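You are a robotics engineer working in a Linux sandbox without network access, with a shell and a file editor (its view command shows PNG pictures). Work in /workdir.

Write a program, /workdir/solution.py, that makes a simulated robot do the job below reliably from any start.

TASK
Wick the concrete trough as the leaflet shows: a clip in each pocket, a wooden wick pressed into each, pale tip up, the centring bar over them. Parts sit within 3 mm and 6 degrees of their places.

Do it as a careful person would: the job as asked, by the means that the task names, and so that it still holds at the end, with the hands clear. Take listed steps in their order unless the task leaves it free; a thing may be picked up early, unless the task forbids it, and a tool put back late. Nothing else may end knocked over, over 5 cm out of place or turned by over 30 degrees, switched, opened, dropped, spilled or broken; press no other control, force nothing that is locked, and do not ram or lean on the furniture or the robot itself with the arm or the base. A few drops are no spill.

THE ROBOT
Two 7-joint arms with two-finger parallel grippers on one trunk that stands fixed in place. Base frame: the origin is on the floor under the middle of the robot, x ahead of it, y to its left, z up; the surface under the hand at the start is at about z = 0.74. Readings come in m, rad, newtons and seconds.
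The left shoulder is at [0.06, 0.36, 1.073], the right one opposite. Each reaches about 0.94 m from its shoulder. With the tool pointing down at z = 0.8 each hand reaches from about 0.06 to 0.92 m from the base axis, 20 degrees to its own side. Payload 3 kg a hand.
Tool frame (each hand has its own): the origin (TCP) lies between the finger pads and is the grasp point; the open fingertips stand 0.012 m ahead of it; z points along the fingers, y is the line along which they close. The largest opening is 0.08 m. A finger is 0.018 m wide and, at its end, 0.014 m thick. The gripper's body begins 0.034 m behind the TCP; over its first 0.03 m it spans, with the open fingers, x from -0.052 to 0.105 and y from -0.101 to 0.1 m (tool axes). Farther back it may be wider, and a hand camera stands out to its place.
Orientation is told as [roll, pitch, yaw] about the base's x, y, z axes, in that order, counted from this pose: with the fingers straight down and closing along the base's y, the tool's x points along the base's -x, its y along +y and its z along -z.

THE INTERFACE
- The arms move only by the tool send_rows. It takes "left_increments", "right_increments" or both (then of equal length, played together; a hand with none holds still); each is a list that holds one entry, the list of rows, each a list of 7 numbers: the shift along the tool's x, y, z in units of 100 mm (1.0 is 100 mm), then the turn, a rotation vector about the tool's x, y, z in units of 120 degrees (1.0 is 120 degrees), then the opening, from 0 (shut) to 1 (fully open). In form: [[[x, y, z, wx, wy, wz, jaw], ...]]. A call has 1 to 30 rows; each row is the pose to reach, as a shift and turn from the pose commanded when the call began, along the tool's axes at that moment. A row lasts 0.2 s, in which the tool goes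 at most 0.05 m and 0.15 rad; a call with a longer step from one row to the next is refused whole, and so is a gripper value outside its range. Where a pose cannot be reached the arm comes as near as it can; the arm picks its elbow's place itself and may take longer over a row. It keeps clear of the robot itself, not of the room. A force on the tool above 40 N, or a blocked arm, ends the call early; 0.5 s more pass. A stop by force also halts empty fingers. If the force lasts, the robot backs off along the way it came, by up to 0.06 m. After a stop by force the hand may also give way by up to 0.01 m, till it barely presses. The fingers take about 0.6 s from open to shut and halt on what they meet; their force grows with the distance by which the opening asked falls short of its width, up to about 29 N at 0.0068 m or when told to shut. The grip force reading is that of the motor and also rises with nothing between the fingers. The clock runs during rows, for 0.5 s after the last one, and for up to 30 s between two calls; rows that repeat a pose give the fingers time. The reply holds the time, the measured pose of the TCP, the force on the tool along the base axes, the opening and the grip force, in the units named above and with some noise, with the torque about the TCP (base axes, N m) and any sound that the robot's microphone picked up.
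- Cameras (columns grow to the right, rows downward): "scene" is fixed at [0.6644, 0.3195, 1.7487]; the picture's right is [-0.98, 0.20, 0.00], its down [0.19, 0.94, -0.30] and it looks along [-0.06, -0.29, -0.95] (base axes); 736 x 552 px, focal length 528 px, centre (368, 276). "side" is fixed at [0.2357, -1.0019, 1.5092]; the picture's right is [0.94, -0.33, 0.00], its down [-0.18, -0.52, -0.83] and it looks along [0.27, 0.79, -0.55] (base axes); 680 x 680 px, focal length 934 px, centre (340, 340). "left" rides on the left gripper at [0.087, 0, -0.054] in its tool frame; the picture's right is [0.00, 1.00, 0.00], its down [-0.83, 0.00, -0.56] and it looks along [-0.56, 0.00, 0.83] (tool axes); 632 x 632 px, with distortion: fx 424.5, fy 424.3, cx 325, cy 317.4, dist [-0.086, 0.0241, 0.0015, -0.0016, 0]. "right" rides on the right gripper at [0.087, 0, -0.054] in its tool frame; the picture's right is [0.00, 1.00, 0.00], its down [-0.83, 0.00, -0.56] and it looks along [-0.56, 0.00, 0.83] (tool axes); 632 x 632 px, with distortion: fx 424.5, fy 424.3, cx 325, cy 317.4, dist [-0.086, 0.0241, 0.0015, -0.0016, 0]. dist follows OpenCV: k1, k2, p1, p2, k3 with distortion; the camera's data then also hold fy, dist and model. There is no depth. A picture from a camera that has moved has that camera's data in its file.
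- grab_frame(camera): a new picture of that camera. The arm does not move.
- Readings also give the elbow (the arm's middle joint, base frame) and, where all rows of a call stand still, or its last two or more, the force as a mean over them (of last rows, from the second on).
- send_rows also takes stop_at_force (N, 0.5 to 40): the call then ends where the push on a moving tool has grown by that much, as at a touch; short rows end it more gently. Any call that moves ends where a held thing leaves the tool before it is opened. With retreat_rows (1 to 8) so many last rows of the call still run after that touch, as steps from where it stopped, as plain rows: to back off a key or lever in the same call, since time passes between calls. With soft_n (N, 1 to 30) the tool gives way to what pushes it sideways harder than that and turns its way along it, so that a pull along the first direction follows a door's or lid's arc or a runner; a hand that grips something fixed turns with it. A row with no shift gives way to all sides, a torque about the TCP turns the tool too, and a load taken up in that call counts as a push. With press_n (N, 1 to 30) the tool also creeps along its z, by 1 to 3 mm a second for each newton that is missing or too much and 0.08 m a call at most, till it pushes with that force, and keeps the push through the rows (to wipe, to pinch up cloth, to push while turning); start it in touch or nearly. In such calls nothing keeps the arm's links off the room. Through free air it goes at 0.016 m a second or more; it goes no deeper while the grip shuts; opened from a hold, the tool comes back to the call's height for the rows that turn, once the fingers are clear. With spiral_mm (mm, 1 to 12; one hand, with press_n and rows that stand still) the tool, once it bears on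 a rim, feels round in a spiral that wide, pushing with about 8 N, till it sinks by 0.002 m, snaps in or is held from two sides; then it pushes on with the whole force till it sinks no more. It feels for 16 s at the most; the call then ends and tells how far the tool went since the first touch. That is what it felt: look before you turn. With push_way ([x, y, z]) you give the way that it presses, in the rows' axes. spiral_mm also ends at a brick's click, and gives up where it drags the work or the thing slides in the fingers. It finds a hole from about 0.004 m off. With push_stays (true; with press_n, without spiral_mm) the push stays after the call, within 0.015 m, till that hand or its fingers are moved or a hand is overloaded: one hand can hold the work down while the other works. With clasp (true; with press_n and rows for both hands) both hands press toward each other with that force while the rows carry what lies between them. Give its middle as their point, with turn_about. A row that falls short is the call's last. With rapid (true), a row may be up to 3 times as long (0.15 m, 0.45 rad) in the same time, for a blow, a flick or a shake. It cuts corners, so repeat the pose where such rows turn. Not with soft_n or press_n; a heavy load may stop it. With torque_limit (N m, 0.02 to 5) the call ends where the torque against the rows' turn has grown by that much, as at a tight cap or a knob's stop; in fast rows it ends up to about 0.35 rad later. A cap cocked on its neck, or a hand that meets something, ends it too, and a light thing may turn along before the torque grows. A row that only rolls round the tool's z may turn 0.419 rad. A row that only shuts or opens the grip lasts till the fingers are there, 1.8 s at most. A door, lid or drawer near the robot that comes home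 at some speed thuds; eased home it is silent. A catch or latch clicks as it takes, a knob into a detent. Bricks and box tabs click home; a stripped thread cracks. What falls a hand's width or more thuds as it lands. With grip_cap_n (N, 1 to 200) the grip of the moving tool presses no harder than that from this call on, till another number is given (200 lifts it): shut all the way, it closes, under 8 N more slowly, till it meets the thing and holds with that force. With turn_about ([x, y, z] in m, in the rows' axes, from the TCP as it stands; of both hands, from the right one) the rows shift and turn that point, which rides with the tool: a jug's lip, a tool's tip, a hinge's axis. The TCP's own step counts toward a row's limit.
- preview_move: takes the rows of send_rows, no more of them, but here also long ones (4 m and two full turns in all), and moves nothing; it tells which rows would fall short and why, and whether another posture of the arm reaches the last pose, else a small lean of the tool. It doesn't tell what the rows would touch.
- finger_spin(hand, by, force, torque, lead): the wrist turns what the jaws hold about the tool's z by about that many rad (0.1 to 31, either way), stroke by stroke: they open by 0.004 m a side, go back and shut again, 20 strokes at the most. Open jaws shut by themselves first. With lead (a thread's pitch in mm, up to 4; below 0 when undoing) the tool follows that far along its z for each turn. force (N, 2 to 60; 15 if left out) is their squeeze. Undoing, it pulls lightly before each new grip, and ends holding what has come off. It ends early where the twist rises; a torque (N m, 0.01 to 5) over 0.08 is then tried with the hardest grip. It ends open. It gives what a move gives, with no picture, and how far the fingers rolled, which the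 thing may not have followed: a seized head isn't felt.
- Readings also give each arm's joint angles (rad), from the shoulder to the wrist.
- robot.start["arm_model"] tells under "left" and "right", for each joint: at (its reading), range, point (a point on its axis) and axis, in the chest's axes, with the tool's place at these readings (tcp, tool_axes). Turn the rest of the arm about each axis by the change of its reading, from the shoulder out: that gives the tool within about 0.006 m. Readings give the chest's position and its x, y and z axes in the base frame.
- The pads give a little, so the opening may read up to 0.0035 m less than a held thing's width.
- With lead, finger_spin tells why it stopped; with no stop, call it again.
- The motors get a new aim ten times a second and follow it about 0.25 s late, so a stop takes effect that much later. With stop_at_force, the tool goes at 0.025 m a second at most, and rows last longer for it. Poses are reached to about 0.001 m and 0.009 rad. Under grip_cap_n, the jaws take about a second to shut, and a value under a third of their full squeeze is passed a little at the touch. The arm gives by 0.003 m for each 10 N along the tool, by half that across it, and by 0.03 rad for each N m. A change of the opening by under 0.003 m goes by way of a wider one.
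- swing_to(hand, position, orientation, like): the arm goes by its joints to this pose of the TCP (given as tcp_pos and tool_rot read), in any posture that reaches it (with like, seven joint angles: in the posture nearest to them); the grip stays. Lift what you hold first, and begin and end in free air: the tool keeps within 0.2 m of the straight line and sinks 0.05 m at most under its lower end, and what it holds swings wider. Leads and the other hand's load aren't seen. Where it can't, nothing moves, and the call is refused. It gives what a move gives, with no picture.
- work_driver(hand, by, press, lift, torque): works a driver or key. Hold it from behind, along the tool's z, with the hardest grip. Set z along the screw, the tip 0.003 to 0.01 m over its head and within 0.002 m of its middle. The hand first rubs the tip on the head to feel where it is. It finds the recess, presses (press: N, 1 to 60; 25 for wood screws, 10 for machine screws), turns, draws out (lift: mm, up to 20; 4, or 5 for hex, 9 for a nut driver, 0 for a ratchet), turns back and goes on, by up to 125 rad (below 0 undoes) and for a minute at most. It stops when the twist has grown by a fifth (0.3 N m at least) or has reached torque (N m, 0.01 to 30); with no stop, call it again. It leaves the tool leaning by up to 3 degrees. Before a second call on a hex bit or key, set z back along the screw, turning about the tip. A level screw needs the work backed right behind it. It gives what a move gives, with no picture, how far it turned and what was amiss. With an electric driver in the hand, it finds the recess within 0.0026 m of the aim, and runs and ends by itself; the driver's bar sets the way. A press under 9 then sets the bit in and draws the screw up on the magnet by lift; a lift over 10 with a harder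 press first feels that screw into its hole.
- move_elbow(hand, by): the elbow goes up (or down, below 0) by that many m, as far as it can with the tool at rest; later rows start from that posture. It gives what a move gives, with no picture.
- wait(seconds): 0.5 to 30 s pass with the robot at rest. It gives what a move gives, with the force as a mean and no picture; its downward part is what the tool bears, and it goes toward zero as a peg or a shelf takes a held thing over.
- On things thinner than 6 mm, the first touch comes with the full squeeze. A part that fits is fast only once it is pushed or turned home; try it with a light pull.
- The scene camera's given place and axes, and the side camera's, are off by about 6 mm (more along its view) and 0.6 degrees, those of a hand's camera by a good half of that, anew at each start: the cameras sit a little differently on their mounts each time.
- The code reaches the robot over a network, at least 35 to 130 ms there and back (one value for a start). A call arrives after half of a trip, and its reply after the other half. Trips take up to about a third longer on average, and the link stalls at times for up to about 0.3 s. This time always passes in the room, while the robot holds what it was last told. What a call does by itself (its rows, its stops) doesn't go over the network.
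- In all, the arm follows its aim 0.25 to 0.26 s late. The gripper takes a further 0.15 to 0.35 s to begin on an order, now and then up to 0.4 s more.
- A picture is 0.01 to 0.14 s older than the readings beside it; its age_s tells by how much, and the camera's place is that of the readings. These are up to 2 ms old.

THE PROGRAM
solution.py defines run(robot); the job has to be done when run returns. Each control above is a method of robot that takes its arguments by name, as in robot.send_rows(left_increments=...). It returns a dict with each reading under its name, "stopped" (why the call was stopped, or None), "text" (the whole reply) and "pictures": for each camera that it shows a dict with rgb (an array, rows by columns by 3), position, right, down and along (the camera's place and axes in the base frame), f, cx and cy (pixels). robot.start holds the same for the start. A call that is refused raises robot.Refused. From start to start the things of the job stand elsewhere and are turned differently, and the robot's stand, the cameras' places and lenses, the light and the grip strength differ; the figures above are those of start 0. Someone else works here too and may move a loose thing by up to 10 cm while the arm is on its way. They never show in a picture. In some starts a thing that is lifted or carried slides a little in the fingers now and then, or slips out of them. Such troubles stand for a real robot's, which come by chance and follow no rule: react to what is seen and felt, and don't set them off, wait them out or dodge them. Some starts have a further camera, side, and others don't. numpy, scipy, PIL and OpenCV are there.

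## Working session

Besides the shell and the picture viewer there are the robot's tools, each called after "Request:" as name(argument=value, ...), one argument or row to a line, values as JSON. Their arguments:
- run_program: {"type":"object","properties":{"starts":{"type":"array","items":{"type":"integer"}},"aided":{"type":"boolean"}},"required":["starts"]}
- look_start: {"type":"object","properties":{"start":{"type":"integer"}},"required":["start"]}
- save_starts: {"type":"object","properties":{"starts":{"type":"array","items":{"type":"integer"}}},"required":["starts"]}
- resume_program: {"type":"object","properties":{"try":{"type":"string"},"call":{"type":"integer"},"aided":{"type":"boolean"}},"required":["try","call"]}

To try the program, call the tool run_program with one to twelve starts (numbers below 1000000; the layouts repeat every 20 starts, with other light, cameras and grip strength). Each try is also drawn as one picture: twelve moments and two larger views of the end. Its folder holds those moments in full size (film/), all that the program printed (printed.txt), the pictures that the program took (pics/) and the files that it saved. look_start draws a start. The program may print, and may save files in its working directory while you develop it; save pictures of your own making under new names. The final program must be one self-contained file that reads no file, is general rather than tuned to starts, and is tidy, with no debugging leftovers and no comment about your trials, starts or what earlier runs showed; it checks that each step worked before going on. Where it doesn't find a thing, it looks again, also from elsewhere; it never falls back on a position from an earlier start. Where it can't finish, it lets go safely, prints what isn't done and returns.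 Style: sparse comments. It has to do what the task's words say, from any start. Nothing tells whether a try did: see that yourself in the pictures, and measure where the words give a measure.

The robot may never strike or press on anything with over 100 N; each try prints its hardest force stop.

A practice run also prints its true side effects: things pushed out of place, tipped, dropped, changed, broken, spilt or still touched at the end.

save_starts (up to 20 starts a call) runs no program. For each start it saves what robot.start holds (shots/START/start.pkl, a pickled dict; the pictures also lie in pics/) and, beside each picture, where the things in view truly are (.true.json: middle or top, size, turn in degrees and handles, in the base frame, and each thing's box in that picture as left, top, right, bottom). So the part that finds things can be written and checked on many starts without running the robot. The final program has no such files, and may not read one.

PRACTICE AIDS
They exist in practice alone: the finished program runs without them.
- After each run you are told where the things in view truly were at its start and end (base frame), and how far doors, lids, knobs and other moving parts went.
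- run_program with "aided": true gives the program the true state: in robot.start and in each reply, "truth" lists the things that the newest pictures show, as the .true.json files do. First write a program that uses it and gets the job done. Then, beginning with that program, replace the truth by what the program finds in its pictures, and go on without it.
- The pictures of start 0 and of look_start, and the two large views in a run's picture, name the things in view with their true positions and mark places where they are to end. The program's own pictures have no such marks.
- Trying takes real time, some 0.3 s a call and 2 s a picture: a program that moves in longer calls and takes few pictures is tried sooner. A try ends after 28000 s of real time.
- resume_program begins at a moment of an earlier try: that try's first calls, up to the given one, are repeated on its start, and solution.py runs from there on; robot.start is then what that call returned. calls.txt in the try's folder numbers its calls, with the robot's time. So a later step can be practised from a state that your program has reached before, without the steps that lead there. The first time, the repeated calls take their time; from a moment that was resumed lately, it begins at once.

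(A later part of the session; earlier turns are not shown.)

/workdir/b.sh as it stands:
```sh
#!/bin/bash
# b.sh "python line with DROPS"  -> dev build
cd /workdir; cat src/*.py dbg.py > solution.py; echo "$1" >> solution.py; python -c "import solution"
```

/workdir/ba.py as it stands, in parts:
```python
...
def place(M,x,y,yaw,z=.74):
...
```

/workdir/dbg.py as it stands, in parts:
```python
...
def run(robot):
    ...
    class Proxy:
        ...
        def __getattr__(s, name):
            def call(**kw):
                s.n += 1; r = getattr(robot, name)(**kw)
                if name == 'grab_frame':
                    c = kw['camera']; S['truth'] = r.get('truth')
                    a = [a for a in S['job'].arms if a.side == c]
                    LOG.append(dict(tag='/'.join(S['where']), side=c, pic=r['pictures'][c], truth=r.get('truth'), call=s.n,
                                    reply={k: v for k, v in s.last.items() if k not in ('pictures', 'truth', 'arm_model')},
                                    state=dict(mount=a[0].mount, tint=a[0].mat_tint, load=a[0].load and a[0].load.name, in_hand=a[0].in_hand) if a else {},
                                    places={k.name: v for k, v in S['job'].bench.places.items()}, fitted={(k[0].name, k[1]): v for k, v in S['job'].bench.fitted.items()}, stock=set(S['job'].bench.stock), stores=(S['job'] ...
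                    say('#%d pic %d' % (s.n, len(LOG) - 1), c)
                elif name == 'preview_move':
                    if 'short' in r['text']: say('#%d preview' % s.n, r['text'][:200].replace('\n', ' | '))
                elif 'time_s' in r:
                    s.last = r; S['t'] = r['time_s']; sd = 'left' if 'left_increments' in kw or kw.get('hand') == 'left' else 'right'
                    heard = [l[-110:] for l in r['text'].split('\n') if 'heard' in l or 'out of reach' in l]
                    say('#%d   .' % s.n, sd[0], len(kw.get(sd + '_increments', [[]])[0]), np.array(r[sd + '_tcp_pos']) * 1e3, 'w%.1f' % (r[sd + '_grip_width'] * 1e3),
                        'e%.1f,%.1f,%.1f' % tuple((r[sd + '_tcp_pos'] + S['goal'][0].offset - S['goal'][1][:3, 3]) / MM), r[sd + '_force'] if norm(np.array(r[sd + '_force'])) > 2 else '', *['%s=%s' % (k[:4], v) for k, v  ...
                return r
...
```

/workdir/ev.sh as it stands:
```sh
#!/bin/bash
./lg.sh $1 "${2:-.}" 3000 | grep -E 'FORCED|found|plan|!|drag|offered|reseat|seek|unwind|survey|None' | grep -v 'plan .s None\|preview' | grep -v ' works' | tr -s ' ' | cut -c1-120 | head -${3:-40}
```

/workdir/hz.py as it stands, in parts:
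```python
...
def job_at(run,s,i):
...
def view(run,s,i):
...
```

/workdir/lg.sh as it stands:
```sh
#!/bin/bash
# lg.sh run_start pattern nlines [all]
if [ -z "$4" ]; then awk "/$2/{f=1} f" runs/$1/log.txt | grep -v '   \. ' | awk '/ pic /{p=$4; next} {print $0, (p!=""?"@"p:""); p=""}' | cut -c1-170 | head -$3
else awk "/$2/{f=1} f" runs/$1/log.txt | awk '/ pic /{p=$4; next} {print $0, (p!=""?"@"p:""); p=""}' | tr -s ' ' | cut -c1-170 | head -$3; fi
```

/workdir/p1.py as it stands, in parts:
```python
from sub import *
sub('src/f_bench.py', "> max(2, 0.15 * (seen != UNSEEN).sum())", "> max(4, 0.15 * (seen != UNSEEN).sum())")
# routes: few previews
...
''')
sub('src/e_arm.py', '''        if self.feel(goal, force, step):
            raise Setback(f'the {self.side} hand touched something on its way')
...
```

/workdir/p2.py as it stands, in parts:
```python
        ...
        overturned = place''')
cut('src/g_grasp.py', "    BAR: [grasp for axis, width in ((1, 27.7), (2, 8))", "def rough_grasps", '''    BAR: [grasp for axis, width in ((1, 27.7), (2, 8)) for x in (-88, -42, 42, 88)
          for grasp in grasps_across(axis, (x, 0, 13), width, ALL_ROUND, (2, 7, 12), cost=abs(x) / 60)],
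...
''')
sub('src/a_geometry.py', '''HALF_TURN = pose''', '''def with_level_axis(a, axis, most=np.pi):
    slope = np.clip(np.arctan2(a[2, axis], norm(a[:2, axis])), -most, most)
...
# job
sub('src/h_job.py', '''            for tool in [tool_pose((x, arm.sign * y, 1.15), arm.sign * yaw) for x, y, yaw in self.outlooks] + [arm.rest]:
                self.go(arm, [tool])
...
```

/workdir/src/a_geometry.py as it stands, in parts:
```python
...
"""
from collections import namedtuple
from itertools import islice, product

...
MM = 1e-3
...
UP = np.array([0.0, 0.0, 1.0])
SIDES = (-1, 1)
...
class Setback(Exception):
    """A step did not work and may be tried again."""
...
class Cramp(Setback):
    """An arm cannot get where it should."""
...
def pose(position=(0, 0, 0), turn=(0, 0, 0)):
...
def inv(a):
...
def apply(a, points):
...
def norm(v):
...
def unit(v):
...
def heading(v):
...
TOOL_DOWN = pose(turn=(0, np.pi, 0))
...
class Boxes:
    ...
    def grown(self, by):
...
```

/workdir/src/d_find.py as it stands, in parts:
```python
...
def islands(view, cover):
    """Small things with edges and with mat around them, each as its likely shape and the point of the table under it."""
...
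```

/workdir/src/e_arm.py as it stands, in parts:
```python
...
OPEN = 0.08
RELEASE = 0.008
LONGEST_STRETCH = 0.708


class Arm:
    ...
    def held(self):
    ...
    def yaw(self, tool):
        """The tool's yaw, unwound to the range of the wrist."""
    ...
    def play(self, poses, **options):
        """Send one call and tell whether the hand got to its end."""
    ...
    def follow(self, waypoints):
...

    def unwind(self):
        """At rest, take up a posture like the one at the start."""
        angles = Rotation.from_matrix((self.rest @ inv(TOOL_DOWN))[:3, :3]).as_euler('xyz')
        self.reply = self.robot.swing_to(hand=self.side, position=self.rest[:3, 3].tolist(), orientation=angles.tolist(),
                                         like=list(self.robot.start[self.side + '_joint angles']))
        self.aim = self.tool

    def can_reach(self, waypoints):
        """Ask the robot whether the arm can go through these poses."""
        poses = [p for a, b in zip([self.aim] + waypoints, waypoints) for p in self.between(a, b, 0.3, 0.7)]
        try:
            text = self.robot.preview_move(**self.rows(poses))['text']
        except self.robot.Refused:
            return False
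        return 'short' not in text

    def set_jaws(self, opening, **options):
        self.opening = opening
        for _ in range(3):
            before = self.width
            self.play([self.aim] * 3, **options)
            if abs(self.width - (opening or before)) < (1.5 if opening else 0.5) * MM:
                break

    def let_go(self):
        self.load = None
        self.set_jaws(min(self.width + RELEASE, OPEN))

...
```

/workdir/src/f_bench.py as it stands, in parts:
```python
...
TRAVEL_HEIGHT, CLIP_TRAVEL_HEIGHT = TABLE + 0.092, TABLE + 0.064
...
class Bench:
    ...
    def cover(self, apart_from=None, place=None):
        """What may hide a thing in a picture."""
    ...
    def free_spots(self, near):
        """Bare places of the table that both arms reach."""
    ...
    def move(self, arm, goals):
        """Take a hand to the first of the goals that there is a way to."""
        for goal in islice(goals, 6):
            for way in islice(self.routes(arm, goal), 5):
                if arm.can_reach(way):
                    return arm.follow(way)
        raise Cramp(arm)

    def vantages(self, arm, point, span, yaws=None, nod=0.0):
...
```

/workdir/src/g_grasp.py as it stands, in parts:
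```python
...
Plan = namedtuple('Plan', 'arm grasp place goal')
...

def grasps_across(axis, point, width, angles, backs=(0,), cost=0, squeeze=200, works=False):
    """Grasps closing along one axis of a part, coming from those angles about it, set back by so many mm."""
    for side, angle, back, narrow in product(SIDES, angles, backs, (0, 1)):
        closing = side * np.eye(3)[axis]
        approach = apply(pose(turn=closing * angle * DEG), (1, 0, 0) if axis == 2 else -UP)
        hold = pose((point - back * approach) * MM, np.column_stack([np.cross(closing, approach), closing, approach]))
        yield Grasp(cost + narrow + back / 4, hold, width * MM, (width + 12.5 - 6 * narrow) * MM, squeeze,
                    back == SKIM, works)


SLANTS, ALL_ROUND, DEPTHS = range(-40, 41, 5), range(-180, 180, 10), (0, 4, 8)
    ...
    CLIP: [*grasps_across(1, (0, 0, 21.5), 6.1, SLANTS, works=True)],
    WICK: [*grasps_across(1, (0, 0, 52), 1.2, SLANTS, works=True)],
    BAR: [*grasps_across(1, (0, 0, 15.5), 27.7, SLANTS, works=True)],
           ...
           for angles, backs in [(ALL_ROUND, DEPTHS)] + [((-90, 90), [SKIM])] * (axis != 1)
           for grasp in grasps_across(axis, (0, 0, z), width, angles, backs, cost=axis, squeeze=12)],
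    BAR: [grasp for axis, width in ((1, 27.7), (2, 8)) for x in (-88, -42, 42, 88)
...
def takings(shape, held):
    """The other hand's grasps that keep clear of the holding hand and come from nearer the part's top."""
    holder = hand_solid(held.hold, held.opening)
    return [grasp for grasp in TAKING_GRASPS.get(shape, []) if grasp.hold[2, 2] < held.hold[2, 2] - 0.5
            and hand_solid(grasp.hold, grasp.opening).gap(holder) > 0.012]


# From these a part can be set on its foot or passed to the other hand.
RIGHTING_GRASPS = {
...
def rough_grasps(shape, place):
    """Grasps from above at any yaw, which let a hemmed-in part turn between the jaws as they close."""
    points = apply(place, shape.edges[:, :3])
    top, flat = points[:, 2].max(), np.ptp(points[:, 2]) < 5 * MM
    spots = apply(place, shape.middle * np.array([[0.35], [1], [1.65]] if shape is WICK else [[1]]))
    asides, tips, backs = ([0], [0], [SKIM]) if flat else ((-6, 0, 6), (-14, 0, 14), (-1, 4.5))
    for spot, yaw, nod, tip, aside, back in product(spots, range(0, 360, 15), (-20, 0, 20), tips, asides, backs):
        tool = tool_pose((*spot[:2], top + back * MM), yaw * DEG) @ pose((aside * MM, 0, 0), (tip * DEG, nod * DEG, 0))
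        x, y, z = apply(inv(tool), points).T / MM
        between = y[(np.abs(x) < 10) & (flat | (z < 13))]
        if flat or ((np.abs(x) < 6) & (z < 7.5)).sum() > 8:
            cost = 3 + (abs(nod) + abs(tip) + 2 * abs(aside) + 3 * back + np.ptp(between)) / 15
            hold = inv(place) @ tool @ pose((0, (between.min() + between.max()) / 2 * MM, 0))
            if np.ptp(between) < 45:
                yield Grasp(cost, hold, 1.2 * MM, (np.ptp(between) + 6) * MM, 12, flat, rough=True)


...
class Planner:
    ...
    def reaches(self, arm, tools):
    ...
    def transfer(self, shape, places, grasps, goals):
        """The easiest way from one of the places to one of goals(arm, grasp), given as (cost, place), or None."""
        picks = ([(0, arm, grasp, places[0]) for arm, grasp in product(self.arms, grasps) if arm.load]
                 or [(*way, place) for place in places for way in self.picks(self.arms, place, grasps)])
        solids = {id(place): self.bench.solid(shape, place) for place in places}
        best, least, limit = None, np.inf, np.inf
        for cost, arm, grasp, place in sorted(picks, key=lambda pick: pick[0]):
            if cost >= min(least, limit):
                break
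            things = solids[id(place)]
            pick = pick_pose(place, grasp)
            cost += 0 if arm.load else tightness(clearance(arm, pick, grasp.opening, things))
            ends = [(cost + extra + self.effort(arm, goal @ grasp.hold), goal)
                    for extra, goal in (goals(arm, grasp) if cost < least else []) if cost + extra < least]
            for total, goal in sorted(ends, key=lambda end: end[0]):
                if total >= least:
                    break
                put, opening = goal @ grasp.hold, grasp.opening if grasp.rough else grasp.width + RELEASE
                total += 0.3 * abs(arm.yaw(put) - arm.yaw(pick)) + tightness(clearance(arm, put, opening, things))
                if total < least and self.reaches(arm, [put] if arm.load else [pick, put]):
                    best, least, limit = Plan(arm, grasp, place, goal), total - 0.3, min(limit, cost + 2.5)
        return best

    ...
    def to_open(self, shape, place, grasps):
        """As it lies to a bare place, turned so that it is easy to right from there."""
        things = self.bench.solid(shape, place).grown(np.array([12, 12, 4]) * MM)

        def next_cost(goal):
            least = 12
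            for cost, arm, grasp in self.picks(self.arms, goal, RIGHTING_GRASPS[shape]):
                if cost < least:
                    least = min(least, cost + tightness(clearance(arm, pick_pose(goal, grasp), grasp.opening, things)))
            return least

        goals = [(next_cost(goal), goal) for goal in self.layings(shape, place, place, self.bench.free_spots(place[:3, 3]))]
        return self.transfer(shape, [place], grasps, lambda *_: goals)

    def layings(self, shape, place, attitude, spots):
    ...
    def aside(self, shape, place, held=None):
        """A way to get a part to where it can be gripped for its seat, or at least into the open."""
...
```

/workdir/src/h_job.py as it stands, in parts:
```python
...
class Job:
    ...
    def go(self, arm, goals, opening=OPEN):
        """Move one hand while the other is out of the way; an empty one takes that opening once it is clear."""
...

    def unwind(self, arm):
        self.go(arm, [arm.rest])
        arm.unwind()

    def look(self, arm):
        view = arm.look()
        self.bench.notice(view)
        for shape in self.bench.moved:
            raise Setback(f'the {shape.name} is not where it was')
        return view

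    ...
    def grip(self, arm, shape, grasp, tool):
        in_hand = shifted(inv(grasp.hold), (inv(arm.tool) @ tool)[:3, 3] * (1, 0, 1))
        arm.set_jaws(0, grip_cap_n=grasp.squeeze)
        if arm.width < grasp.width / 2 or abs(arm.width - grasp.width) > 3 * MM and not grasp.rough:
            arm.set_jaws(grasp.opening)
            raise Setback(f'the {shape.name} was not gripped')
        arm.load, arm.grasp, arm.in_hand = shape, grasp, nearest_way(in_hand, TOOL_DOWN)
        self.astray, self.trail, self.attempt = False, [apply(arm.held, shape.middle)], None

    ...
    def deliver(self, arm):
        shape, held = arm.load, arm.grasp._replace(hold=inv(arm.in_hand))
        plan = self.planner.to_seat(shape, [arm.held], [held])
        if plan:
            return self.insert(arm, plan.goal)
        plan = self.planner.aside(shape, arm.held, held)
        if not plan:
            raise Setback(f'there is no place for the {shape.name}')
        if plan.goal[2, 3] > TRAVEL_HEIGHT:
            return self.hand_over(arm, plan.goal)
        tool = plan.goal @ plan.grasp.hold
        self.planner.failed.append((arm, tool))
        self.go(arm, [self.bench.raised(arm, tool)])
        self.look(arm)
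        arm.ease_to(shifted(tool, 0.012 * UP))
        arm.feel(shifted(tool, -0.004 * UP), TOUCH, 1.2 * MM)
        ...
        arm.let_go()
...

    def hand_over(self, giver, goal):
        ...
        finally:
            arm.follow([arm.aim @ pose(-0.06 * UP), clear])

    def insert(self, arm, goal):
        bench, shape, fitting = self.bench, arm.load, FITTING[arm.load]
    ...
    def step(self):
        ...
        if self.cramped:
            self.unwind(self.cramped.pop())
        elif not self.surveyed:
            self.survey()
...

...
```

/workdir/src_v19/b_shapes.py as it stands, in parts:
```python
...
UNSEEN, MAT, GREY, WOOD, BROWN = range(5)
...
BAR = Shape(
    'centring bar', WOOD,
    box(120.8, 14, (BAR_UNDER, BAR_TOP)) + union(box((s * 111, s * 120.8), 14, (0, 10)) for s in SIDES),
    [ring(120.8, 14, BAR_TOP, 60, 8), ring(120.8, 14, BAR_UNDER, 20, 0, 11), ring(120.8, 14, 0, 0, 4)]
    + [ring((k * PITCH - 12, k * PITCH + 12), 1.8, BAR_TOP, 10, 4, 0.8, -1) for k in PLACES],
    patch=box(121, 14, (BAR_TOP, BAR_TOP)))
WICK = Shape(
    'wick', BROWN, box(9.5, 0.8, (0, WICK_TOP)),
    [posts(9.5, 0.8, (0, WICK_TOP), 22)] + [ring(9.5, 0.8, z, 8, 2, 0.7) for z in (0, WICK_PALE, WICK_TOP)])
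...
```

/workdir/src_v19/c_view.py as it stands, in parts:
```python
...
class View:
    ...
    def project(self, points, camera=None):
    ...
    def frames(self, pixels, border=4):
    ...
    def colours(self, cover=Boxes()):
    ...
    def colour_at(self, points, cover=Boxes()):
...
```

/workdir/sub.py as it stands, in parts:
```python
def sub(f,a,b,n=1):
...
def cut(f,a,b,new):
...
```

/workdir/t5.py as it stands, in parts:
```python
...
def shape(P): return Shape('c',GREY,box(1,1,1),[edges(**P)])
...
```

```bash
cd /workdir && cat > p4.py <<'EOF'
from sub import *
cut('src/e_arm.py', "    def unwind(self):", "    def can_reach(", '''    def unwind(self):
        """Long moves twist the upper arm by and by. If so, it is swung back high above the table."""
        if abs(self.reply[self.side + '_joint angles'][2]) < (1.1 if self.busy else 0.35):
            return
        tool, out = self.aim, (self.aim[:3, 3] - self.shoulder) * (1, 1, 0)
        high = pose(self.shoulder + unit(out) * min(norm(out), 0.58) + 0.03 * UP, tool[:3, :3])
        angles = Rotation.from_matrix((high @ inv(TOOL_DOWN))[:3, :3]).as_euler('xyz')
        plain = np.array([-self.sign * heading(out), 0, 0, 2.1, 0, 1.1, self.sign * (self.yaw(tool) - heading(out))])
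        self.follow([high])
        with suppress(self.robot.Refused):
            self.reply = self.robot.swing_to(hand=self.side, position=high[:3, 3].tolist(),
                                             orientation=angles.tolist(), like=plain.tolist())
            self.aim = self.tool
        self.follow([tool])

''')
sub('src/a_geometry.py', "from collections import namedtuple\n", "from collections import Counter, namedtuple\nfrom contextlib import suppress\n")
sub('src/f_bench.py', "                    return arm.follow(way)\n", "                    arm.follow(way)\n                    return arm.unwind()\n")
cut('src/h_job.py', "    def unwind(self, arm):", "    def look(self, arm):", "")
sub('src/h_job.py', "            self.unwind(self.cramped.pop())\n", "            arm = self.cramped.pop()\n            self.go(arm, [arm.rest])\n")
sub('src/e_arm.py', '''    def set_jaws(self, opening, **options):''', '''    def set_jaws(self, opening, squeeze=FULL_SQUEEZE):''')
sub('src/e_arm.py', "self.play([self.aim] * 3, **options)", "self.play([self.aim] * 3, grip_cap_n=squeeze)")
sub('src/e_arm.py', "self.set_jaws(min(self.width + RELEASE, OPEN))", "self.set_jaws(min(self.width + RELEASE, OPEN), self.grasp.squeeze)")
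sub('src/e_arm.py', "RELEASE = 0.008\n", "RELEASE = 0.008\nFULL_SQUEEZE, LIGHT_SQUEEZE = 200, 12\n")
sub('src/g_grasp.py', "squeeze=200,", "squeeze=FULL_SQUEEZE,")
sub('src/g_grasp.py', "squeeze=12)", "squeeze=LIGHT_SQUEEZE)")
sub('src/g_grasp.py', "* MM, 12, flat,", "* MM, LIGHT_SQUEEZE, flat,")
sub('src/g_grasp.py', "    WICK: [*grasps_across(1, (0, 0, 52), 1.2, SLANTS, works=True)],", "    WICK: [*grasps_across(1, (0, 0, 52), 1.2, SLANTS, works=True)][::2],")
sub('src/h_job.py', "arm.set_jaws(0, grip_cap_n=grasp.squeeze)", "arm.set_jaws(0, grasp.squeeze)")
sub('src/h_job.py', '''grasp.opening)
        for height, step in ((0.035 if''', '''grasp.opening)
        if abs(arm.width - grasp.opening) > MM:
            arm.set_jaws(grasp.opening)
        for height, step in ((0.035 if''')
sub('src/g_grasp.py', '''        best, least, limit = None, np.inf, np.inf
''', '''        best, least, limit, refusals = None, np.inf, np.inf, Counter()
''')
sub('src/g_grasp.py', '''                if total >= least:
                    break''', '''                if total >= least or refusals[arm] > 20:
                    break''')
sub('src/g_grasp.py', '''                if total < least and self.reaches(arm, [put] if arm.load else [pick, put]):
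                    best, least, limit = Plan(arm, grasp, place, goal), total - 0.3, min(limit, cost + 2.5)
''', '''                if total >= least:
                    continue
                if self.reaches(arm, [put] if arm.load else [pick, put]):
                    best, least, limit = Plan(arm, grasp, place, goal), total - 0.3, min(limit, cost + 2.5)
                else:
                    refusals[arm] += 1
''')
sub('src/g_grasp.py', '''        goals = [(next_cost(goal), goal) for goal in self.layings(shape, place, place, self.bench.free_spots(place[:3, 3]))]
''', '''        attitude = TOOL_DOWN @ inv(grasps[0].hold) if place[2, 3] > TRAVEL_HEIGHT else place
        spots = self.bench.free_spots(place[:3, 3])
        goals = [(next_cost(goal), goal) for goal in self.layings(shape, place, attitude, spots)]
''')
sub('src/h_job.py', '''        plan = self.planner.aside(shape, arm.held, held)
        if not plan:
            raise Setback(f'there is no place for the {shape.name}')
''', '''        plan = not (held.works and arm.busy) and self.planner.aside(shape, arm.held, held)
        if not plan:
            raise Cramp(arm) if arm.busy else Setback(f'there is no place for the {shape.name}')
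''')
sub('src/h_job.py', '''            arm.follow([arm.aim @ pose(-0.06 * UP), clear])
''', '''            arm.follow([arm.aim @ pose(-0.06 * UP), clear])
        arm.unwind()
''')
sub('dbg.py', "*['%s=%s' % (k[:4], v) for k, v in kw.items() if 'incr' not in k]", "'q%.1f' % r[sd + '_joint angles'][2], *['%s=%s' % (k[:4], v) for k, v in kw.items() if k in ('stop_at_force', 'hand', 'press_n', 'grip_cap_n')]")
EOF
python p4.py && ./b.sh "DROPS = {'centring bar': (0.3, 1.1)}"
```

```text
(no output)
```

Request:
run_program(
  starts=[3,10],
  aided=true,
)

```text
start 3: the program ran to its end; ended at 719 s after 448 calls; force stops 0; side effects: none; picture: runs/021_start3/film.png
truly, at the start (base frame, m): concrete trough middle [0.525, 0.029, 0.763], turned -173.0 degrees; wick clip middle [0.692, 0.199, 0.751], turned -60.0 degrees; wick clip middle [0.572, 0.13, 0.751], turned -30.0 degrees; wick clip middle [0.687, 0.09, 0.751], turned 93.0 degrees; centring bar middle [0.49, -0.219, 0.748], turned 105.0 degrees; wooden wick middle [0.677, -0.193, 0.781], turned -92.0 degrees; wooden wick middle [0.676, -0.243, 0.781], turned -92.0 degrees; wooden wick middle [0.674, -0.293, 0.781], turned -92.0 degrees; leaflet middle [0.859, -0.057, 0.873], turned -89.0 degrees; wick block middle [0.677, -0.243, 0.753], turned -92.0 degrees
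truly, at the end (base frame, m): concrete trough middle [0.525, 0.029, 0.763], turned -173.0 degrees; wick clip middle [0.525, 0.029, 0.758], turned 7.0 degrees; wick clip middle [0.587, 0.036, 0.758], turned 7.0 degrees; wick clip middle [0.463, 0.021, 0.758], turned 7.0 degrees; centring bar middle [0.525, 0.029, 0.785], turned 7.0 degrees; wooden wick middle [0.587, 0.036, 0.786], turned -173.0 degrees; wooden wick middle [0.525, 0.029, 0.786], turned -173.0 degrees; wooden wick middle [0.463, 0.021, 0.786], turned -173.0 degrees
Setback: the clip is not where it was.
forced centring bar 0.40
Setback: dropped for a test.
The trough is wicked.
cpu 135 s, robot 719 s, 105 pictures

start 10: the program ran to its end; ended at 664 s after 418 calls; force stops 0; side effects: none; picture: runs/021_start10/film.png
truly, at the start (base frame, m): concrete trough middle [0.518, 0.286, 0.763], turned -94.0 degrees; wick clip middle [0.676, 0.107, 0.751], turned 37.0 degrees; wick clip middle [0.621, 0.195, 0.751], turned -89.0 degrees; wick clip middle [0.682, 0.236, 0.751], turned -128.0 degrees; centring bar middle [0.506, 0.024, 0.748], turned 177.0 degrees; wooden wick middle [0.617, -0.201, 0.781], turned -87.0 degrees; wooden wick middle [0.619, -0.251, 0.781], turned -87.0 degrees; wooden wick middle [0.622, -0.301, 0.781], turned -87.0 degrees; wick block middle [0.621, -0.251, 0.753], turned -87.0 degrees
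truly, at the end (base frame, m): concrete trough middle [0.518, 0.286, 0.763], turned -94.0 degrees; wick clip middle [0.522, 0.348, 0.758], turned 86.0 degrees; wick clip middle [0.514, 0.224, 0.758], turned -94.0 degrees; wick clip middle [0.518, 0.287, 0.758], turned -94.0 degrees; centring bar middle [0.517, 0.286, 0.785], turned 86.0 degrees; wooden wick middle [0.514, 0.224, 0.786], turned -94.0 degrees; wooden wick middle [0.518, 0.287, 0.786], turned -94.0 degrees; wooden wick middle [0.522, 0.348, 0.786], turned -94.0 degrees
forced centring bar 0.48
Setback: dropped for a test.
The trough is wicked.
cpu 91 s, robot 664 s, 94 pictures
```

```bash
cd /workdir; for s in 3 10; do grep -B1 -A1 'hand=' runs/021_start$s/log.txt | grep ' q' | awk '{for(i=1;i<=NF;i++) if($i ~ /^q/) printf "%s%s ", $i, ($NF ~ /hand/ ? "*":"")} END {print ""}'; grep -c preview runs/021_start$s/log.txt; grep ' q' runs/021_start$s/log.txt | sed 's/.* q-\?\([0-9.]*\).*/\1/' | sort -n | uniq -c | tr -s ' \n' ' '; echo; done; grep -A3 'hand=' runs/021_start10/log.txt | grep '  \. ' | tr -s ' ' | cut -c1-110 | head -12; ./ev.sh 021_start10 FORCED 10
```

```text
q-0.4 q-0.0* q-0.0 q-0.5 q-0.0* q-0.0 q-0.5 q-0.0* q-0.0 q2.2 q0.0* q0.0 q-0.5 q-0.0* q-0.0 
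0
 21 0.0 14 0.1 36 0.2 36 0.3 38 0.4 33 0.5 31 0.6 7 0.7 7 0.8 2 0.9 1 1.0 1 1.6 1 2.2 
q-0.6 q-0.0* q-0.0 q-0.4 q-0.0* q-0.0 q-0.6 q-0.0* q-0.0 q0.4 q-0.0* q-0.0 q1.9 q-0.5* q-0.5 q-0.6 q-0.0* q-0.0 
0
 13 0.0 7 0.1 14 0.2 10 0.3 36 0.4 39 0.5 70 0.6 12 0.7 9 0.8 2 0.9 1 1.0 1 1.3 1 1.9 
 11.5 #10 . r 0 [ 400.4 -620.3 1103.2] w79.8 e0.1,-0.1,-0.2 q-0.0 hand=right 
 12.7 #11 . r 3 [ 400.4 -620.5 1101. ] w79.8 e0.1,-0.3,0.8 q-0.0 
 15.3 #14 . l 8 [ 399.7 200.1 1150. ] w80.0 e-1.2,-0.0,-0.0 q0.2 
 24.2 #22 . l 0 [ 400.2 620.3 1103.1] w80.0 e-0.8,0.4,0.0 q-0.0 hand=left 
 25.5 #23 . l 3 [ 401.3 619.5 1099.7] w80.0 e0.3,-0.4,-0.2 q-0.0 
 56.8 #45 . r 0 [ 400.4 -620.2 1103. ] w79.8 e-0.0,-0.2,-0.2 q-0.0 hand=right 
 58.1 #46 . r 3 [ 399.2 -619.5 1099.8] w79.8 e-1.2,0.5,-0.2 q-0.0 
 61.1 #48 . l 11 [512.7 302.3 944.4] w80.0 e-1.4,-2.3,-2.2 q0.3 
 264.5 #187 . l 0 [ 400. 619.8 1103.5] w79.7 e-1.0,-0.1,0.5 q-0.0 hand=left 
 265.8 #188 . l 3 [ 400.8 620.4 1099.8] w79.7 e-0.2,0.5,-0.0 q-0.0 
 269.5 #190 . r 14 [ 628.3 -250.6 909.6] w79.8 e2.0,1.2,0.5 q0.4 
 436.3 #291 . l 0 [ 520.9 346.9 1103.5] w1.4 e-0.5,-0.4,0.2 q-0.5 hand=left 
 494.3 FORCED DROP centring bar 0.48 
 495.9 ! Slip('dropped for a test') 
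 506.0 found centring bar [517.98 155.99 776.81] tilt 24 like 1.10 sup 1.00 19s [ 1.02 0.01 -0.81 24. ] @75
 506.0 plan 1s left w28/40 [-42. 0. 15.] lean 24>0 tilt 0 [400. 80. 743.] 
 541.6 plan 0s left w28/40 [41.96 0. 14.51] lean 13>0 tilt 0 [400. 80. 743.] 
 569.6 found centring bar [399.36 80.19 748.12] tilt 0 like 1.11 sup 0.96 20s [ 0.64 -0.19 -0.12 0. ] @81
```

```bash
cd /workdir && rm -f runs/00*_start*/log.pkl runs/01[0-3]_start*/log.pkl; ./b.sh "DROPS = {'clip': (0.5, 1.15), 'wick': (0.5, 1.15)}; SEED = 3"
```

```text
(no output)
```

Request:
run_program(
  starts=[22,24,27,32,33,35],
  aided=true,
)

```text
start 22: the program ran to its end; ended at 669 s after 459 calls; force stops 0; side effects: none; picture: runs/022_start22/film.png
truly, at the start (base frame, m): concrete trough middle [0.59, -0.001, 0.763], turned -3.0 degrees; wick clip middle [0.763, -0.005, 0.751], turned -141.0 degrees; wick clip middle [0.495, 0.274, 0.751], turned 52.0 degrees; wick clip middle [0.683, 0.216, 0.751], turned -138.0 degrees; centring bar middle [0.586, -0.2, 0.748], turned 124.0 degrees; wooden wick middle [0.785, -0.163, 0.781], turned -108.0 degrees; wooden wick middle [0.77, -0.21, 0.781], turned -108.0 degrees; wooden wick middle [0.754, -0.258, 0.781], turned -108.0 degrees; wick block middle [0.771, -0.211, 0.753], turned -108.0 degrees
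truly, at the end (base frame, m): concrete trough middle [0.59, -0.001, 0.763], turned -3.0 degrees; wick clip middle [0.528, 0.002, 0.758], turned 177.0 degrees; wick clip middle [0.59, -0.001, 0.758], turned 177.0 degrees; wick clip middle [0.652, -0.004, 0.758], turned -3.0 degrees; centring bar middle [0.59, -0.001, 0.785], turned -3.0 degrees; wooden wick middle [0.528, 0.002, 0.786], turned 177.0 degrees; wooden wick middle [0.652, -0.004, 0.786], turned 177.0 degrees; wooden wick middle [0.59, -0.001, 0.786], turned 176.0 degrees
forced clip 0.57
Setback: dropped for a test.
forced wick 0.85
Setback: dropped for a test.
The trough is wicked.
cpu 74 s, robot 669 s, 101 pictures

start 24: the program ran to its end; ended at 530 s after 377 calls; force stops 0; side effects: none; picture: runs/022_start24/film.png
truly, at the start (base frame, m): concrete trough middle [0.516, 0.078, 0.763], turned 172.0 degrees; wick clip middle [0.691, 0.189, 0.751], turned 177.0 degrees; wick clip middle [0.535, 0.367, 0.751], turned -110.0 degrees; wick clip middle [0.625, 0.286, 0.751], turned 116.0 degrees; centring bar middle [0.549, -0.175, 0.748], turned -103.0 degrees; wooden wick middle [0.65, -0.093, 0.781], turned -94.0 degrees; wooden wick middle [0.647, -0.143, 0.781], turned -94.0 degrees; wooden wick middle [0.644, -0.193, 0.781], turned -94.0 degrees; wick block middle [0.648, -0.143, 0.753], turned -94.0 degrees; wooden lid middle [0.888, 0.52, 0.819], turned -96.0 degrees; leaflet middle [0.841, 0.003, 0.873], turned -94.0 degrees; candle middle [0.888, 0.52, 0.78], turned -96.0 degrees; sealed wax carton middle [0.888, -0.4, 0.81], turned -96.0 degrees
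truly, at the end (base frame, m): concrete trough middle [0.516, 0.079, 0.763], turned 172.0 degrees; wick clip middle [0.578, 0.07, 0.758], turned 172.0 degrees; wick clip middle [0.516, 0.079, 0.758], turned -8.0 degrees; wick clip middle [0.454, 0.087, 0.758], turned -8.0 degrees; centring bar middle [0.516, 0.079, 0.785], turned -8.0 degrees; wooden wick middle [0.578, 0.07, 0.786], turned -8.0 degrees; wooden wick middle [0.454, 0.087, 0.786], turned -7.0 degrees; wooden wick middle [0.516, 0.079, 0.787], turned -8.0 degrees
Setback: the clip is not where it was.
forced clip 0.66
Setback: dropped for a test.
forced wick 1.00
Setback: dropped for a test.
The trough is wicked.
cpu 54 s, robot 530 s, 90 pictures

start 27: the program ran to its end; ended at 758 s after 506 calls; force stops 0; side effects: none; picture: runs/022_start27/film.png
truly, at the start (base frame, m): concrete trough middle [0.425, 0.017, 0.763], turned -99.0 degrees; wick clip middle [0.657, 0.059, 0.751], turned 135.0 degrees; wick clip middle [0.487, 0.198, 0.751], turned 114.0 degrees; wick clip middle [0.659, 0.13, 0.751], turned -141.0 degrees; centring bar middle [0.525, -0.31, 0.748], turned -64.0 degrees; wooden wick middle [0.652, -0.231, 0.781], turned -97.0 degrees; wooden wick middle [0.646, -0.281, 0.781], turned -97.0 degrees; wooden wick middle [0.64, -0.331, 0.781], turned -97.0 degrees; wick block middle [0.647, -0.281, 0.753], turned -97.0 degrees; leaflet middle [0.831, -0.015, 0.873], turned -84.0 degrees; sealed wax carton middle [0.888, -0.55, 0.81], turned -96.0 degrees
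truly, at the end (base frame, m): concrete trough middle [0.421, 0.017, 0.763], turned -100.0 degrees; wick clip middle [0.432, 0.078, 0.758], turned -100.0 degrees; wick clip middle [0.41, -0.044, 0.758], turned 80.0 degrees; wick clip middle [0.421, 0.017, 0.758], turned -100.0 degrees; centring bar middle [0.422, 0.016, 0.785], turned -100.0 degrees; wooden wick middle [0.41, -0.044, 0.786], turned -100.0 degrees; wooden wick middle [0.421, 0.017, 0.786], turned 80.0 degrees; wooden wick middle [0.432, 0.078, 0.786], turned -100.0 degrees
forced clip 0.88
Setback: dropped for a test.
forced wick 0.66
Setback: dropped for a test.
Setback: the centring bar is not where it was.
The trough is wicked.
cpu 87 s, robot 758 s, 111 pictures

start 32: the program ran to its end; ended at 805 s after 562 calls; force stops 0; side effects: none; picture: runs/022_start32/film.png
truly, at the start (base frame, m): concrete trough middle [0.45, 0.04, 0.763], turned -104.0 degrees; wick clip middle [0.423, 0.243, 0.751], turned -60.0 degrees; wick clip middle [0.665, 0.2, 0.751], turned 34.0 degrees; wick clip middle [0.577, 0.102, 0.751], turned -17.0 degrees; centring bar middle [0.467, -0.236, 0.748], turned 82.0 degrees; wooden wick middle [0.606, -0.175, 0.781], turned -93.0 degrees; wooden wick middle [0.603, -0.225, 0.781], turned -93.0 degrees; wooden wick middle [0.601, -0.275, 0.781], turned -93.0 degrees; wick block middle [0.604, -0.225, 0.753], turned -93.0 degrees; leaflet middle [0.843, 0.08, 0.873], turned -100.0 degrees
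truly, at the end (base frame, m): concrete trough middle [0.449, 0.04, 0.763], turned -104.0 degrees; wick clip middle [0.449, 0.04, 0.758], turned -105.0 degrees; wick clip middle [0.465, 0.1, 0.758], turned 76.0 degrees; wick clip middle [0.434, -0.02, 0.758], turned -104.0 degrees; centring bar middle [0.449, 0.041, 0.785], turned 76.0 degrees; wooden wick middle [0.434, -0.02, 0.786], turned -105.0 degrees; wooden wick middle [0.449, 0.04, 0.786], turned -104.0 degrees; wooden wick middle [0.465, 0.1, 0.786], turned -104.0 degrees
Setback: the clip is not where it was.
Setback: the clip is not where it was.
Setback: the clip is not where it was.
Setback: the clip slipped out of the fingers.
forced wick 1.00
Setback: dropped for a test.
The trough is wicked.
cpu 102 s, robot 805 s, 124 pictures

start 33: the program ran to its end; ended at 613 s after 426 calls; force stops 0; side effects: none; picture: runs/022_start33/film.png
truly, at the start (base frame, m): concrete trough middle [0.644, 0.063, 0.763], turned 159.0 degrees; wick clip middle [0.513, 0.324, 0.751], turned 79.0 degrees; wick clip middle [0.697, 0.273, 0.751], turned 137.0 degrees; wick clip middle [0.904, 0.215, 0.751], turned 142.0 degrees; centring bar middle [0.59, -0.235, 0.748], turned 86.0 degrees; wooden wick middle [0.71, -0.081, 0.781], turned -76.0 degrees; wooden wick middle [0.722, -0.13, 0.781], turned -76.0 degrees; wooden wick middle [0.734, -0.179, 0.781], turned -76.0 degrees; wick block middle [0.723, -0.13, 0.753], turned -76.0 degrees
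truly, at the end (base frame, m): concrete trough middle [0.642, 0.064, 0.763], turned 158.0 degrees; wick clip middle [0.641, 0.064, 0.758], turned 158.0 degrees; wick clip middle [0.7, 0.041, 0.758], turned 158.0 degrees; wick clip middle [0.584, 0.087, 0.758], turned 158.0 degrees; centring bar middle [0.641, 0.065, 0.785], turned 158.0 degrees; wooden wick middle [0.584, 0.087, 0.786], turned -22.0 degrees; wooden wick middle [0.641, 0.064, 0.786], turned -22.0 degrees; wooden wick middle [0.7, 0.041, 0.786], turned -22.0 degrees
forced clip 0.58
Setback: dropped for a test.
Setback: the clip was not gripped.
forced wick 1.00
Setback: dropped for a test.
The trough is wicked.
cpu 61 s, robot 613 s, 101 pictures

start 35: the program ran to its end; ended at 800 s after 533 calls; force stops 0; side effects: none; picture: runs/022_start35/film.png
truly, at the start (base frame, m): concrete trough middle [0.544, 0.079, 0.763], turned -151.0 degrees; wick clip middle [0.561, -0.111, 0.751], turned 79.0 degrees; wick clip middle [0.667, 0.221, 0.751], turned -122.0 degrees; wick clip middle [0.699, 0.159, 0.751], turned -11.0 degrees; centring bar middle [0.419, -0.187, 0.748], turned -172.0 degrees; wooden wick middle [0.683, -0.176, 0.781], turned -70.0 degrees; wooden wick middle [0.7, -0.223, 0.781], turned -70.0 degrees; wooden wick middle [0.717, -0.27, 0.781], turned -70.0 degrees; wick block middle [0.701, -0.222, 0.753], turned -70.0 degrees
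truly, at the end (base frame, m): concrete trough middle [0.544, 0.076, 0.763], turned -152.0 degrees; wick clip middle [0.599, 0.104, 0.758], turned 28.0 degrees; wick clip middle [0.489, 0.047, 0.758], turned -152.0 degrees; wick clip middle [0.544, 0.076, 0.758], turned 28.0 degrees; centring bar middle [0.543, 0.076, 0.785], turned -153.0 degrees; wooden wick middle [0.599, 0.104, 0.786], turned -152.0 degrees; wooden wick middle [0.544, 0.076, 0.786], turned -152.0 degrees; wooden wick middle [0.489, 0.047, 0.786], turned 28.0 degrees
Setback: the clip slipped out of the fingers.
forced wick 0.94
Setback: dropped for a test.
Setback: the centring bar is not where it was.
The trough is wicked.
cpu 93 s, robot 800 s, 117 pictures
```

```bash
cd /workdir; ./ev.sh 022_start32 . 26; for s in 27 35; do grep -B7 "bar is not where" runs/022_start$s/log.txt | tr -s ' ' | cut -c1-140; grep -A14 "bar is not where" runs/022_start$s/log.txt | grep meas | head -1; done; for s in 27 33 35; do grep 'meas trough' runs/022_start$s/log.txt | tr -d '[]' | awk -v s=$s '($4*$4+$5*$5)>1.5 {print s, $0}' | tr -s ' '; done
```

```text
 0.0 > survey 
 85.2 found clip [577.64 101.27 752.34] tilt 1 like 0.70 sup 0.78 2s [-0.64 0.73 -1.34 0. ] @18
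 154.7 found clip [423.7 242. 751.66] tilt 1 like 0.75 sup 0.79 2s [-0.7 1. -0.66 0. ] @28
 214.7 found clip [665.97 199. 751.99] tilt 1 like 0.71 sup 0.81 2s [-0.97 1. -0.99 0. ] @38
 222.0 ! Setback('the clip is not where it was') @40
 233.4 found clip None @43
 233.4 ! Setback('the clip is not where it was') 
 245.3 found clip None @46
 245.3 ! Setback('the clip is not where it was') 
 259.6 found clip None @49
 277.6 found clip None @52
 303.0 found clip None @55
 318.0 found clip None @58
 338.6 found clip [629.94 158.36 751.81] tilt 3 like 0.51 sup 0.89 4s [-0.94 -0.36 -0.81 0. ] @61
 363.6 found clip [629.81 157.46 752.8 ] tilt 3 like 0.73 sup 0.81 4s [-0.81 0.54 -1.8 0. ] @64
 383.7 ! Slip('the clip slipped out of the fingers') 
 396.8 found clip [634.01 160.2 752.04] tilt 2 like 0.71 sup 0.77 4s [-1.01 0.8 -1.04 0. ] @69
 470.7 FORCED DROP wick 1.00 
 472.3 ! Slip('dropped for a test') 
 482.0 found wick [458.86 -35.4 781.38] tilt 63 like 0.74 sup 0.56 3s [ 0.14 0.4 0.62 63. ] @82
 482.0 plan 3s right w18/31 [ 0. 6.93 59. ] lean 3>3 tilt 63 [627.11 26.54 743.79] 
 504.5 plan 0s right w18/31 [ 0. -5.7 59.35] lean 3>3 tilt 63 [609.3 -12.05 743.72] 
 535.2 found wick [600.11 -44.06 740.4 ] tilt 90 like 0.80 sup 0.75 4s [-0.11 0.06 0.6 90. ] @88
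 543.6 plan 0s left w18/31 [ 0. 15. 11.] lean 2>45 tilt 45 [600. 36.77 853.23] 
 562.8 plan 0s left w18/31 [ 0. -11.65 11.26] lean 0>45 tilt 45 [600. 36.77 853.23] 
 580.1 offered wick [600.77 15.84 874.86] tilt 46 like 0.73 sup 0.88 1s [-0.77 -0.84 1.14 46. ] @93
 689.5 plan 0s right w28/40 [ 0. 0. 15.5] lean 0>0 tilt 0 [421.21 17.28 776.14] works
 689.5 > take centring bar 
 692.8 #455 . r 12 [ 526.8 -310.9 842.6] w39.8 e1.9,-0.0,-0.9 q0.5 
 692.8 #456 pic 99 right
 696.6 #457 . r 15 [ 528.3 -309.1 776.3] w39.8 e3.1,1.0,-0.7 q0.3 stop=5 
 697.6 #458 . r 2 [ 525.1 -309.8 777.2] w39.8 e-0.1,0.3,0.2 q0.3 stop=5 
 697.6 #459 pic 100 right
 697.6 ! Setback('the centring bar is not where it was')
 703.7   meas centring bar [-0.45  0.84 -0.63  0.01 -0.03 -0.01] sup 0.92
 732.4 plan 0s right w28/40 [ 0. 0. 15.5] lean 0>0 tilt 0 [543.16 74.81 776.81] works
 732.4 > take centring bar 
 734.9 #481 . r 7 [ 420.1 -187.4 842.7] w55.7 e0.9,0.1,-1.1 q0.4 
 736.0 #482 . r 3 [ 420.1 -187.4 842.7] w39.8 e0.9,0.1,-1.1 q0.4 grip=200 
 736.0 #483 pic 105 right
 739.8 #484 . r 15 [ 420.2 -188.2 777.6] w39.8 e1.0,-1.0,-0.4 q0.2 stop=5 
 739.8 #485 pic 106 right
 739.8 ! Setback('the centring bar is not where it was')
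 746.0   meas centring bar [-0.22 -0.04  0.58 -0.01 -0.02 -0.01] sup 1.00
27 143.7 meas trough 0.69 -3.17 -0.03 0.09 0.12 -1.34 sup 0.97
27 628.2 meas trough -1.31 0.31 -0.04 0.07 -0.04 0.03 sup 0.93
33 165.7 meas trough -1.38 -0.59 0.51 -0.11 0.13 -0.08 sup 0.98
33 362.9 meas trough -1.48 -0.01 0.2 -0.05 0.06 -0.16 sup 0.91
35 342.1 meas trough 2.53 2.3 0.5 0.05 -0.06 -0.98 sup 0.96
```

```bash
cd /workdir && cat > g12.py <<'EOF'
from hz import *
from PIL import Image
ims=[]
for run,s,i in (('022',27,100),('022',35,106)):
    j=job_at(run,s,i); v=view(run,s,i); shape=BAR; place=j.bench.places[BAR]
    spread = np.array(list(product(np.linspace(-1, 1, 13), SIDES, [0])))
    points = apply(place @ shape.patch.frames[0],spread * np.maximum(shape.patch.halves[0] - 0.014, 0.006))
    seen=v.colour_at(points); print(seen)
    im=v.rgb.astype(np.uint8).copy()
    for p,c in zip(v.project(points),seen): cv2.circle(im,tuple(int(x) for x in p),3,(255,0,0) if c==MAT else (0,0,255),-1)
    ims.append(im)
Image.fromarray(np.hstack(ims)).resize((900,450)).save('pics/m.png')
EOF
python g12.py; awk '$1>=118 && $1<=134' runs/022_start27/log.txt | tr -s ' ' | cut -c1-150 | head -14
```

```text
[1 1 1 1 1 1 1 1 1 1 1 1 1 1 1 1 1 1 1 1 1 1 1 1 0 0]
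[1 1 1 1 1 1 1 1 1 1 1 1 1 1 1 1 1 1 1 1 1 1 1 1 0 0]
 128.0 #88 . l 2 [409.9 -43.3 769.1] w5.7 e-5.5,-0.4,-5.5 [-1.0, 0.4, 1.9] q0.5 pres=5 STOP it sank and bears again, 
 129.5 #89 . l 3 [409.9 -43.4 769.1] w13.9 e0.0,-0.1,0.0 q0.5 grip=200 
 131.5 #90 . l 7 [410.7 -43.3 793.5] w13.9 e0.8,0.0,-0.6 q0.6 stop=10 
 131.5 > inspect
 132.8 #91 . l 4 [410.5 -42.8 844.9] w13.9 e0.4,0.5,1.4 q0.7 
```

View /workdir/pics/m.png

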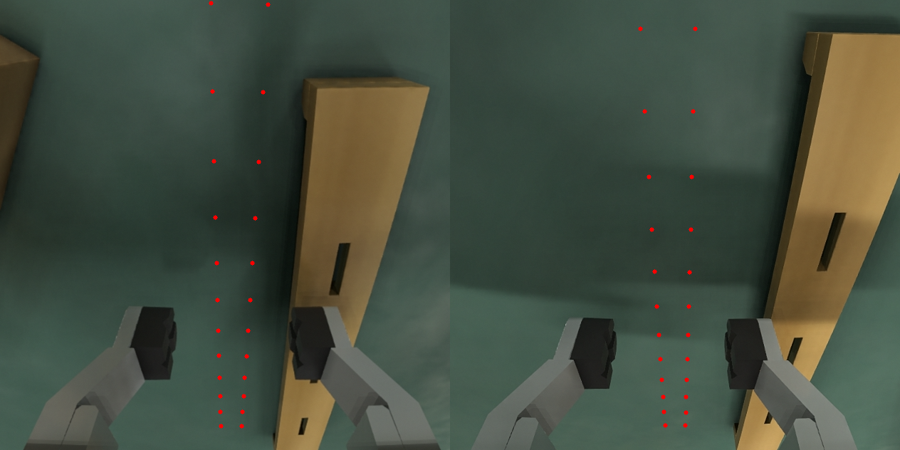

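```bash
cd /workdir && cat > g13.py <<'EOF'
from hz import *
from PIL import Image
np.set_printoptions(precision=0, suppress=True)
ims=[]
for run,s,ii in (('022',32,(39,40,41,42,43,44,46,47)),('020',10,(39,41,42,43,44))):
    for i in ii:
        j=job_at(run,s,i); v=view(run,s,i); b=j.bench
        print(run,s,i,'loose',[(k.name,p[:2]/MM) for k,p in b.loose],'isl',[(k.name,p[:2]/MM) for k,p in islands(v,(b.cover()+b.stores).grown(0.005))])
        if i in (41,43):
            im=v.rgb.astype(np.uint8).copy(); c=v.colours((b.cover()+b.stores).grown(0.005)); im[c==UNSEEN,2]=200; ims.append(im)
Image.fromarray(np.hstack(ims)).resize((1600,400)).save('pics/m.png')
EOF
python g13.py | sed 's/array//g'
```

```text
022 32 39 loose [('clip', ([667., 200.])), ('clip', ([871., 452.]))] isl [('clip', ([667., 200.]))]
022 32 40 loose [('clip', ([667., 200.])), ('clip', ([871., 452.]))] isl [('clip', ([631., 157.]))]
022 32 41 loose [('clip', ([871., 452.]))] isl []
022 32 42 loose [('clip', ([871., 452.]))] isl [('clip', ([895., 472.]))]
022 32 43 loose [('clip', ([895., 472.])), ('clip', ([871., 452.]))] isl []
022 32 44 loose [('clip', ([895., 472.]))] isl []
022 32 46 loose [('clip', ([895., 472.]))] isl []
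022 32 47 loose [] isl [('clip', ([641., 161.]))]
020 10 39 loose [('clip', ([674., 106.]))] isl [('clip', ([674., 106.]))]
020 10 41 loose [] isl []
020 10 42 loose [] isl []
020 10 43 loose [] isl [('clip', ([649.,  50.]))]
020 10 44 loose [('clip', ([649.,  50.]))] isl []
```

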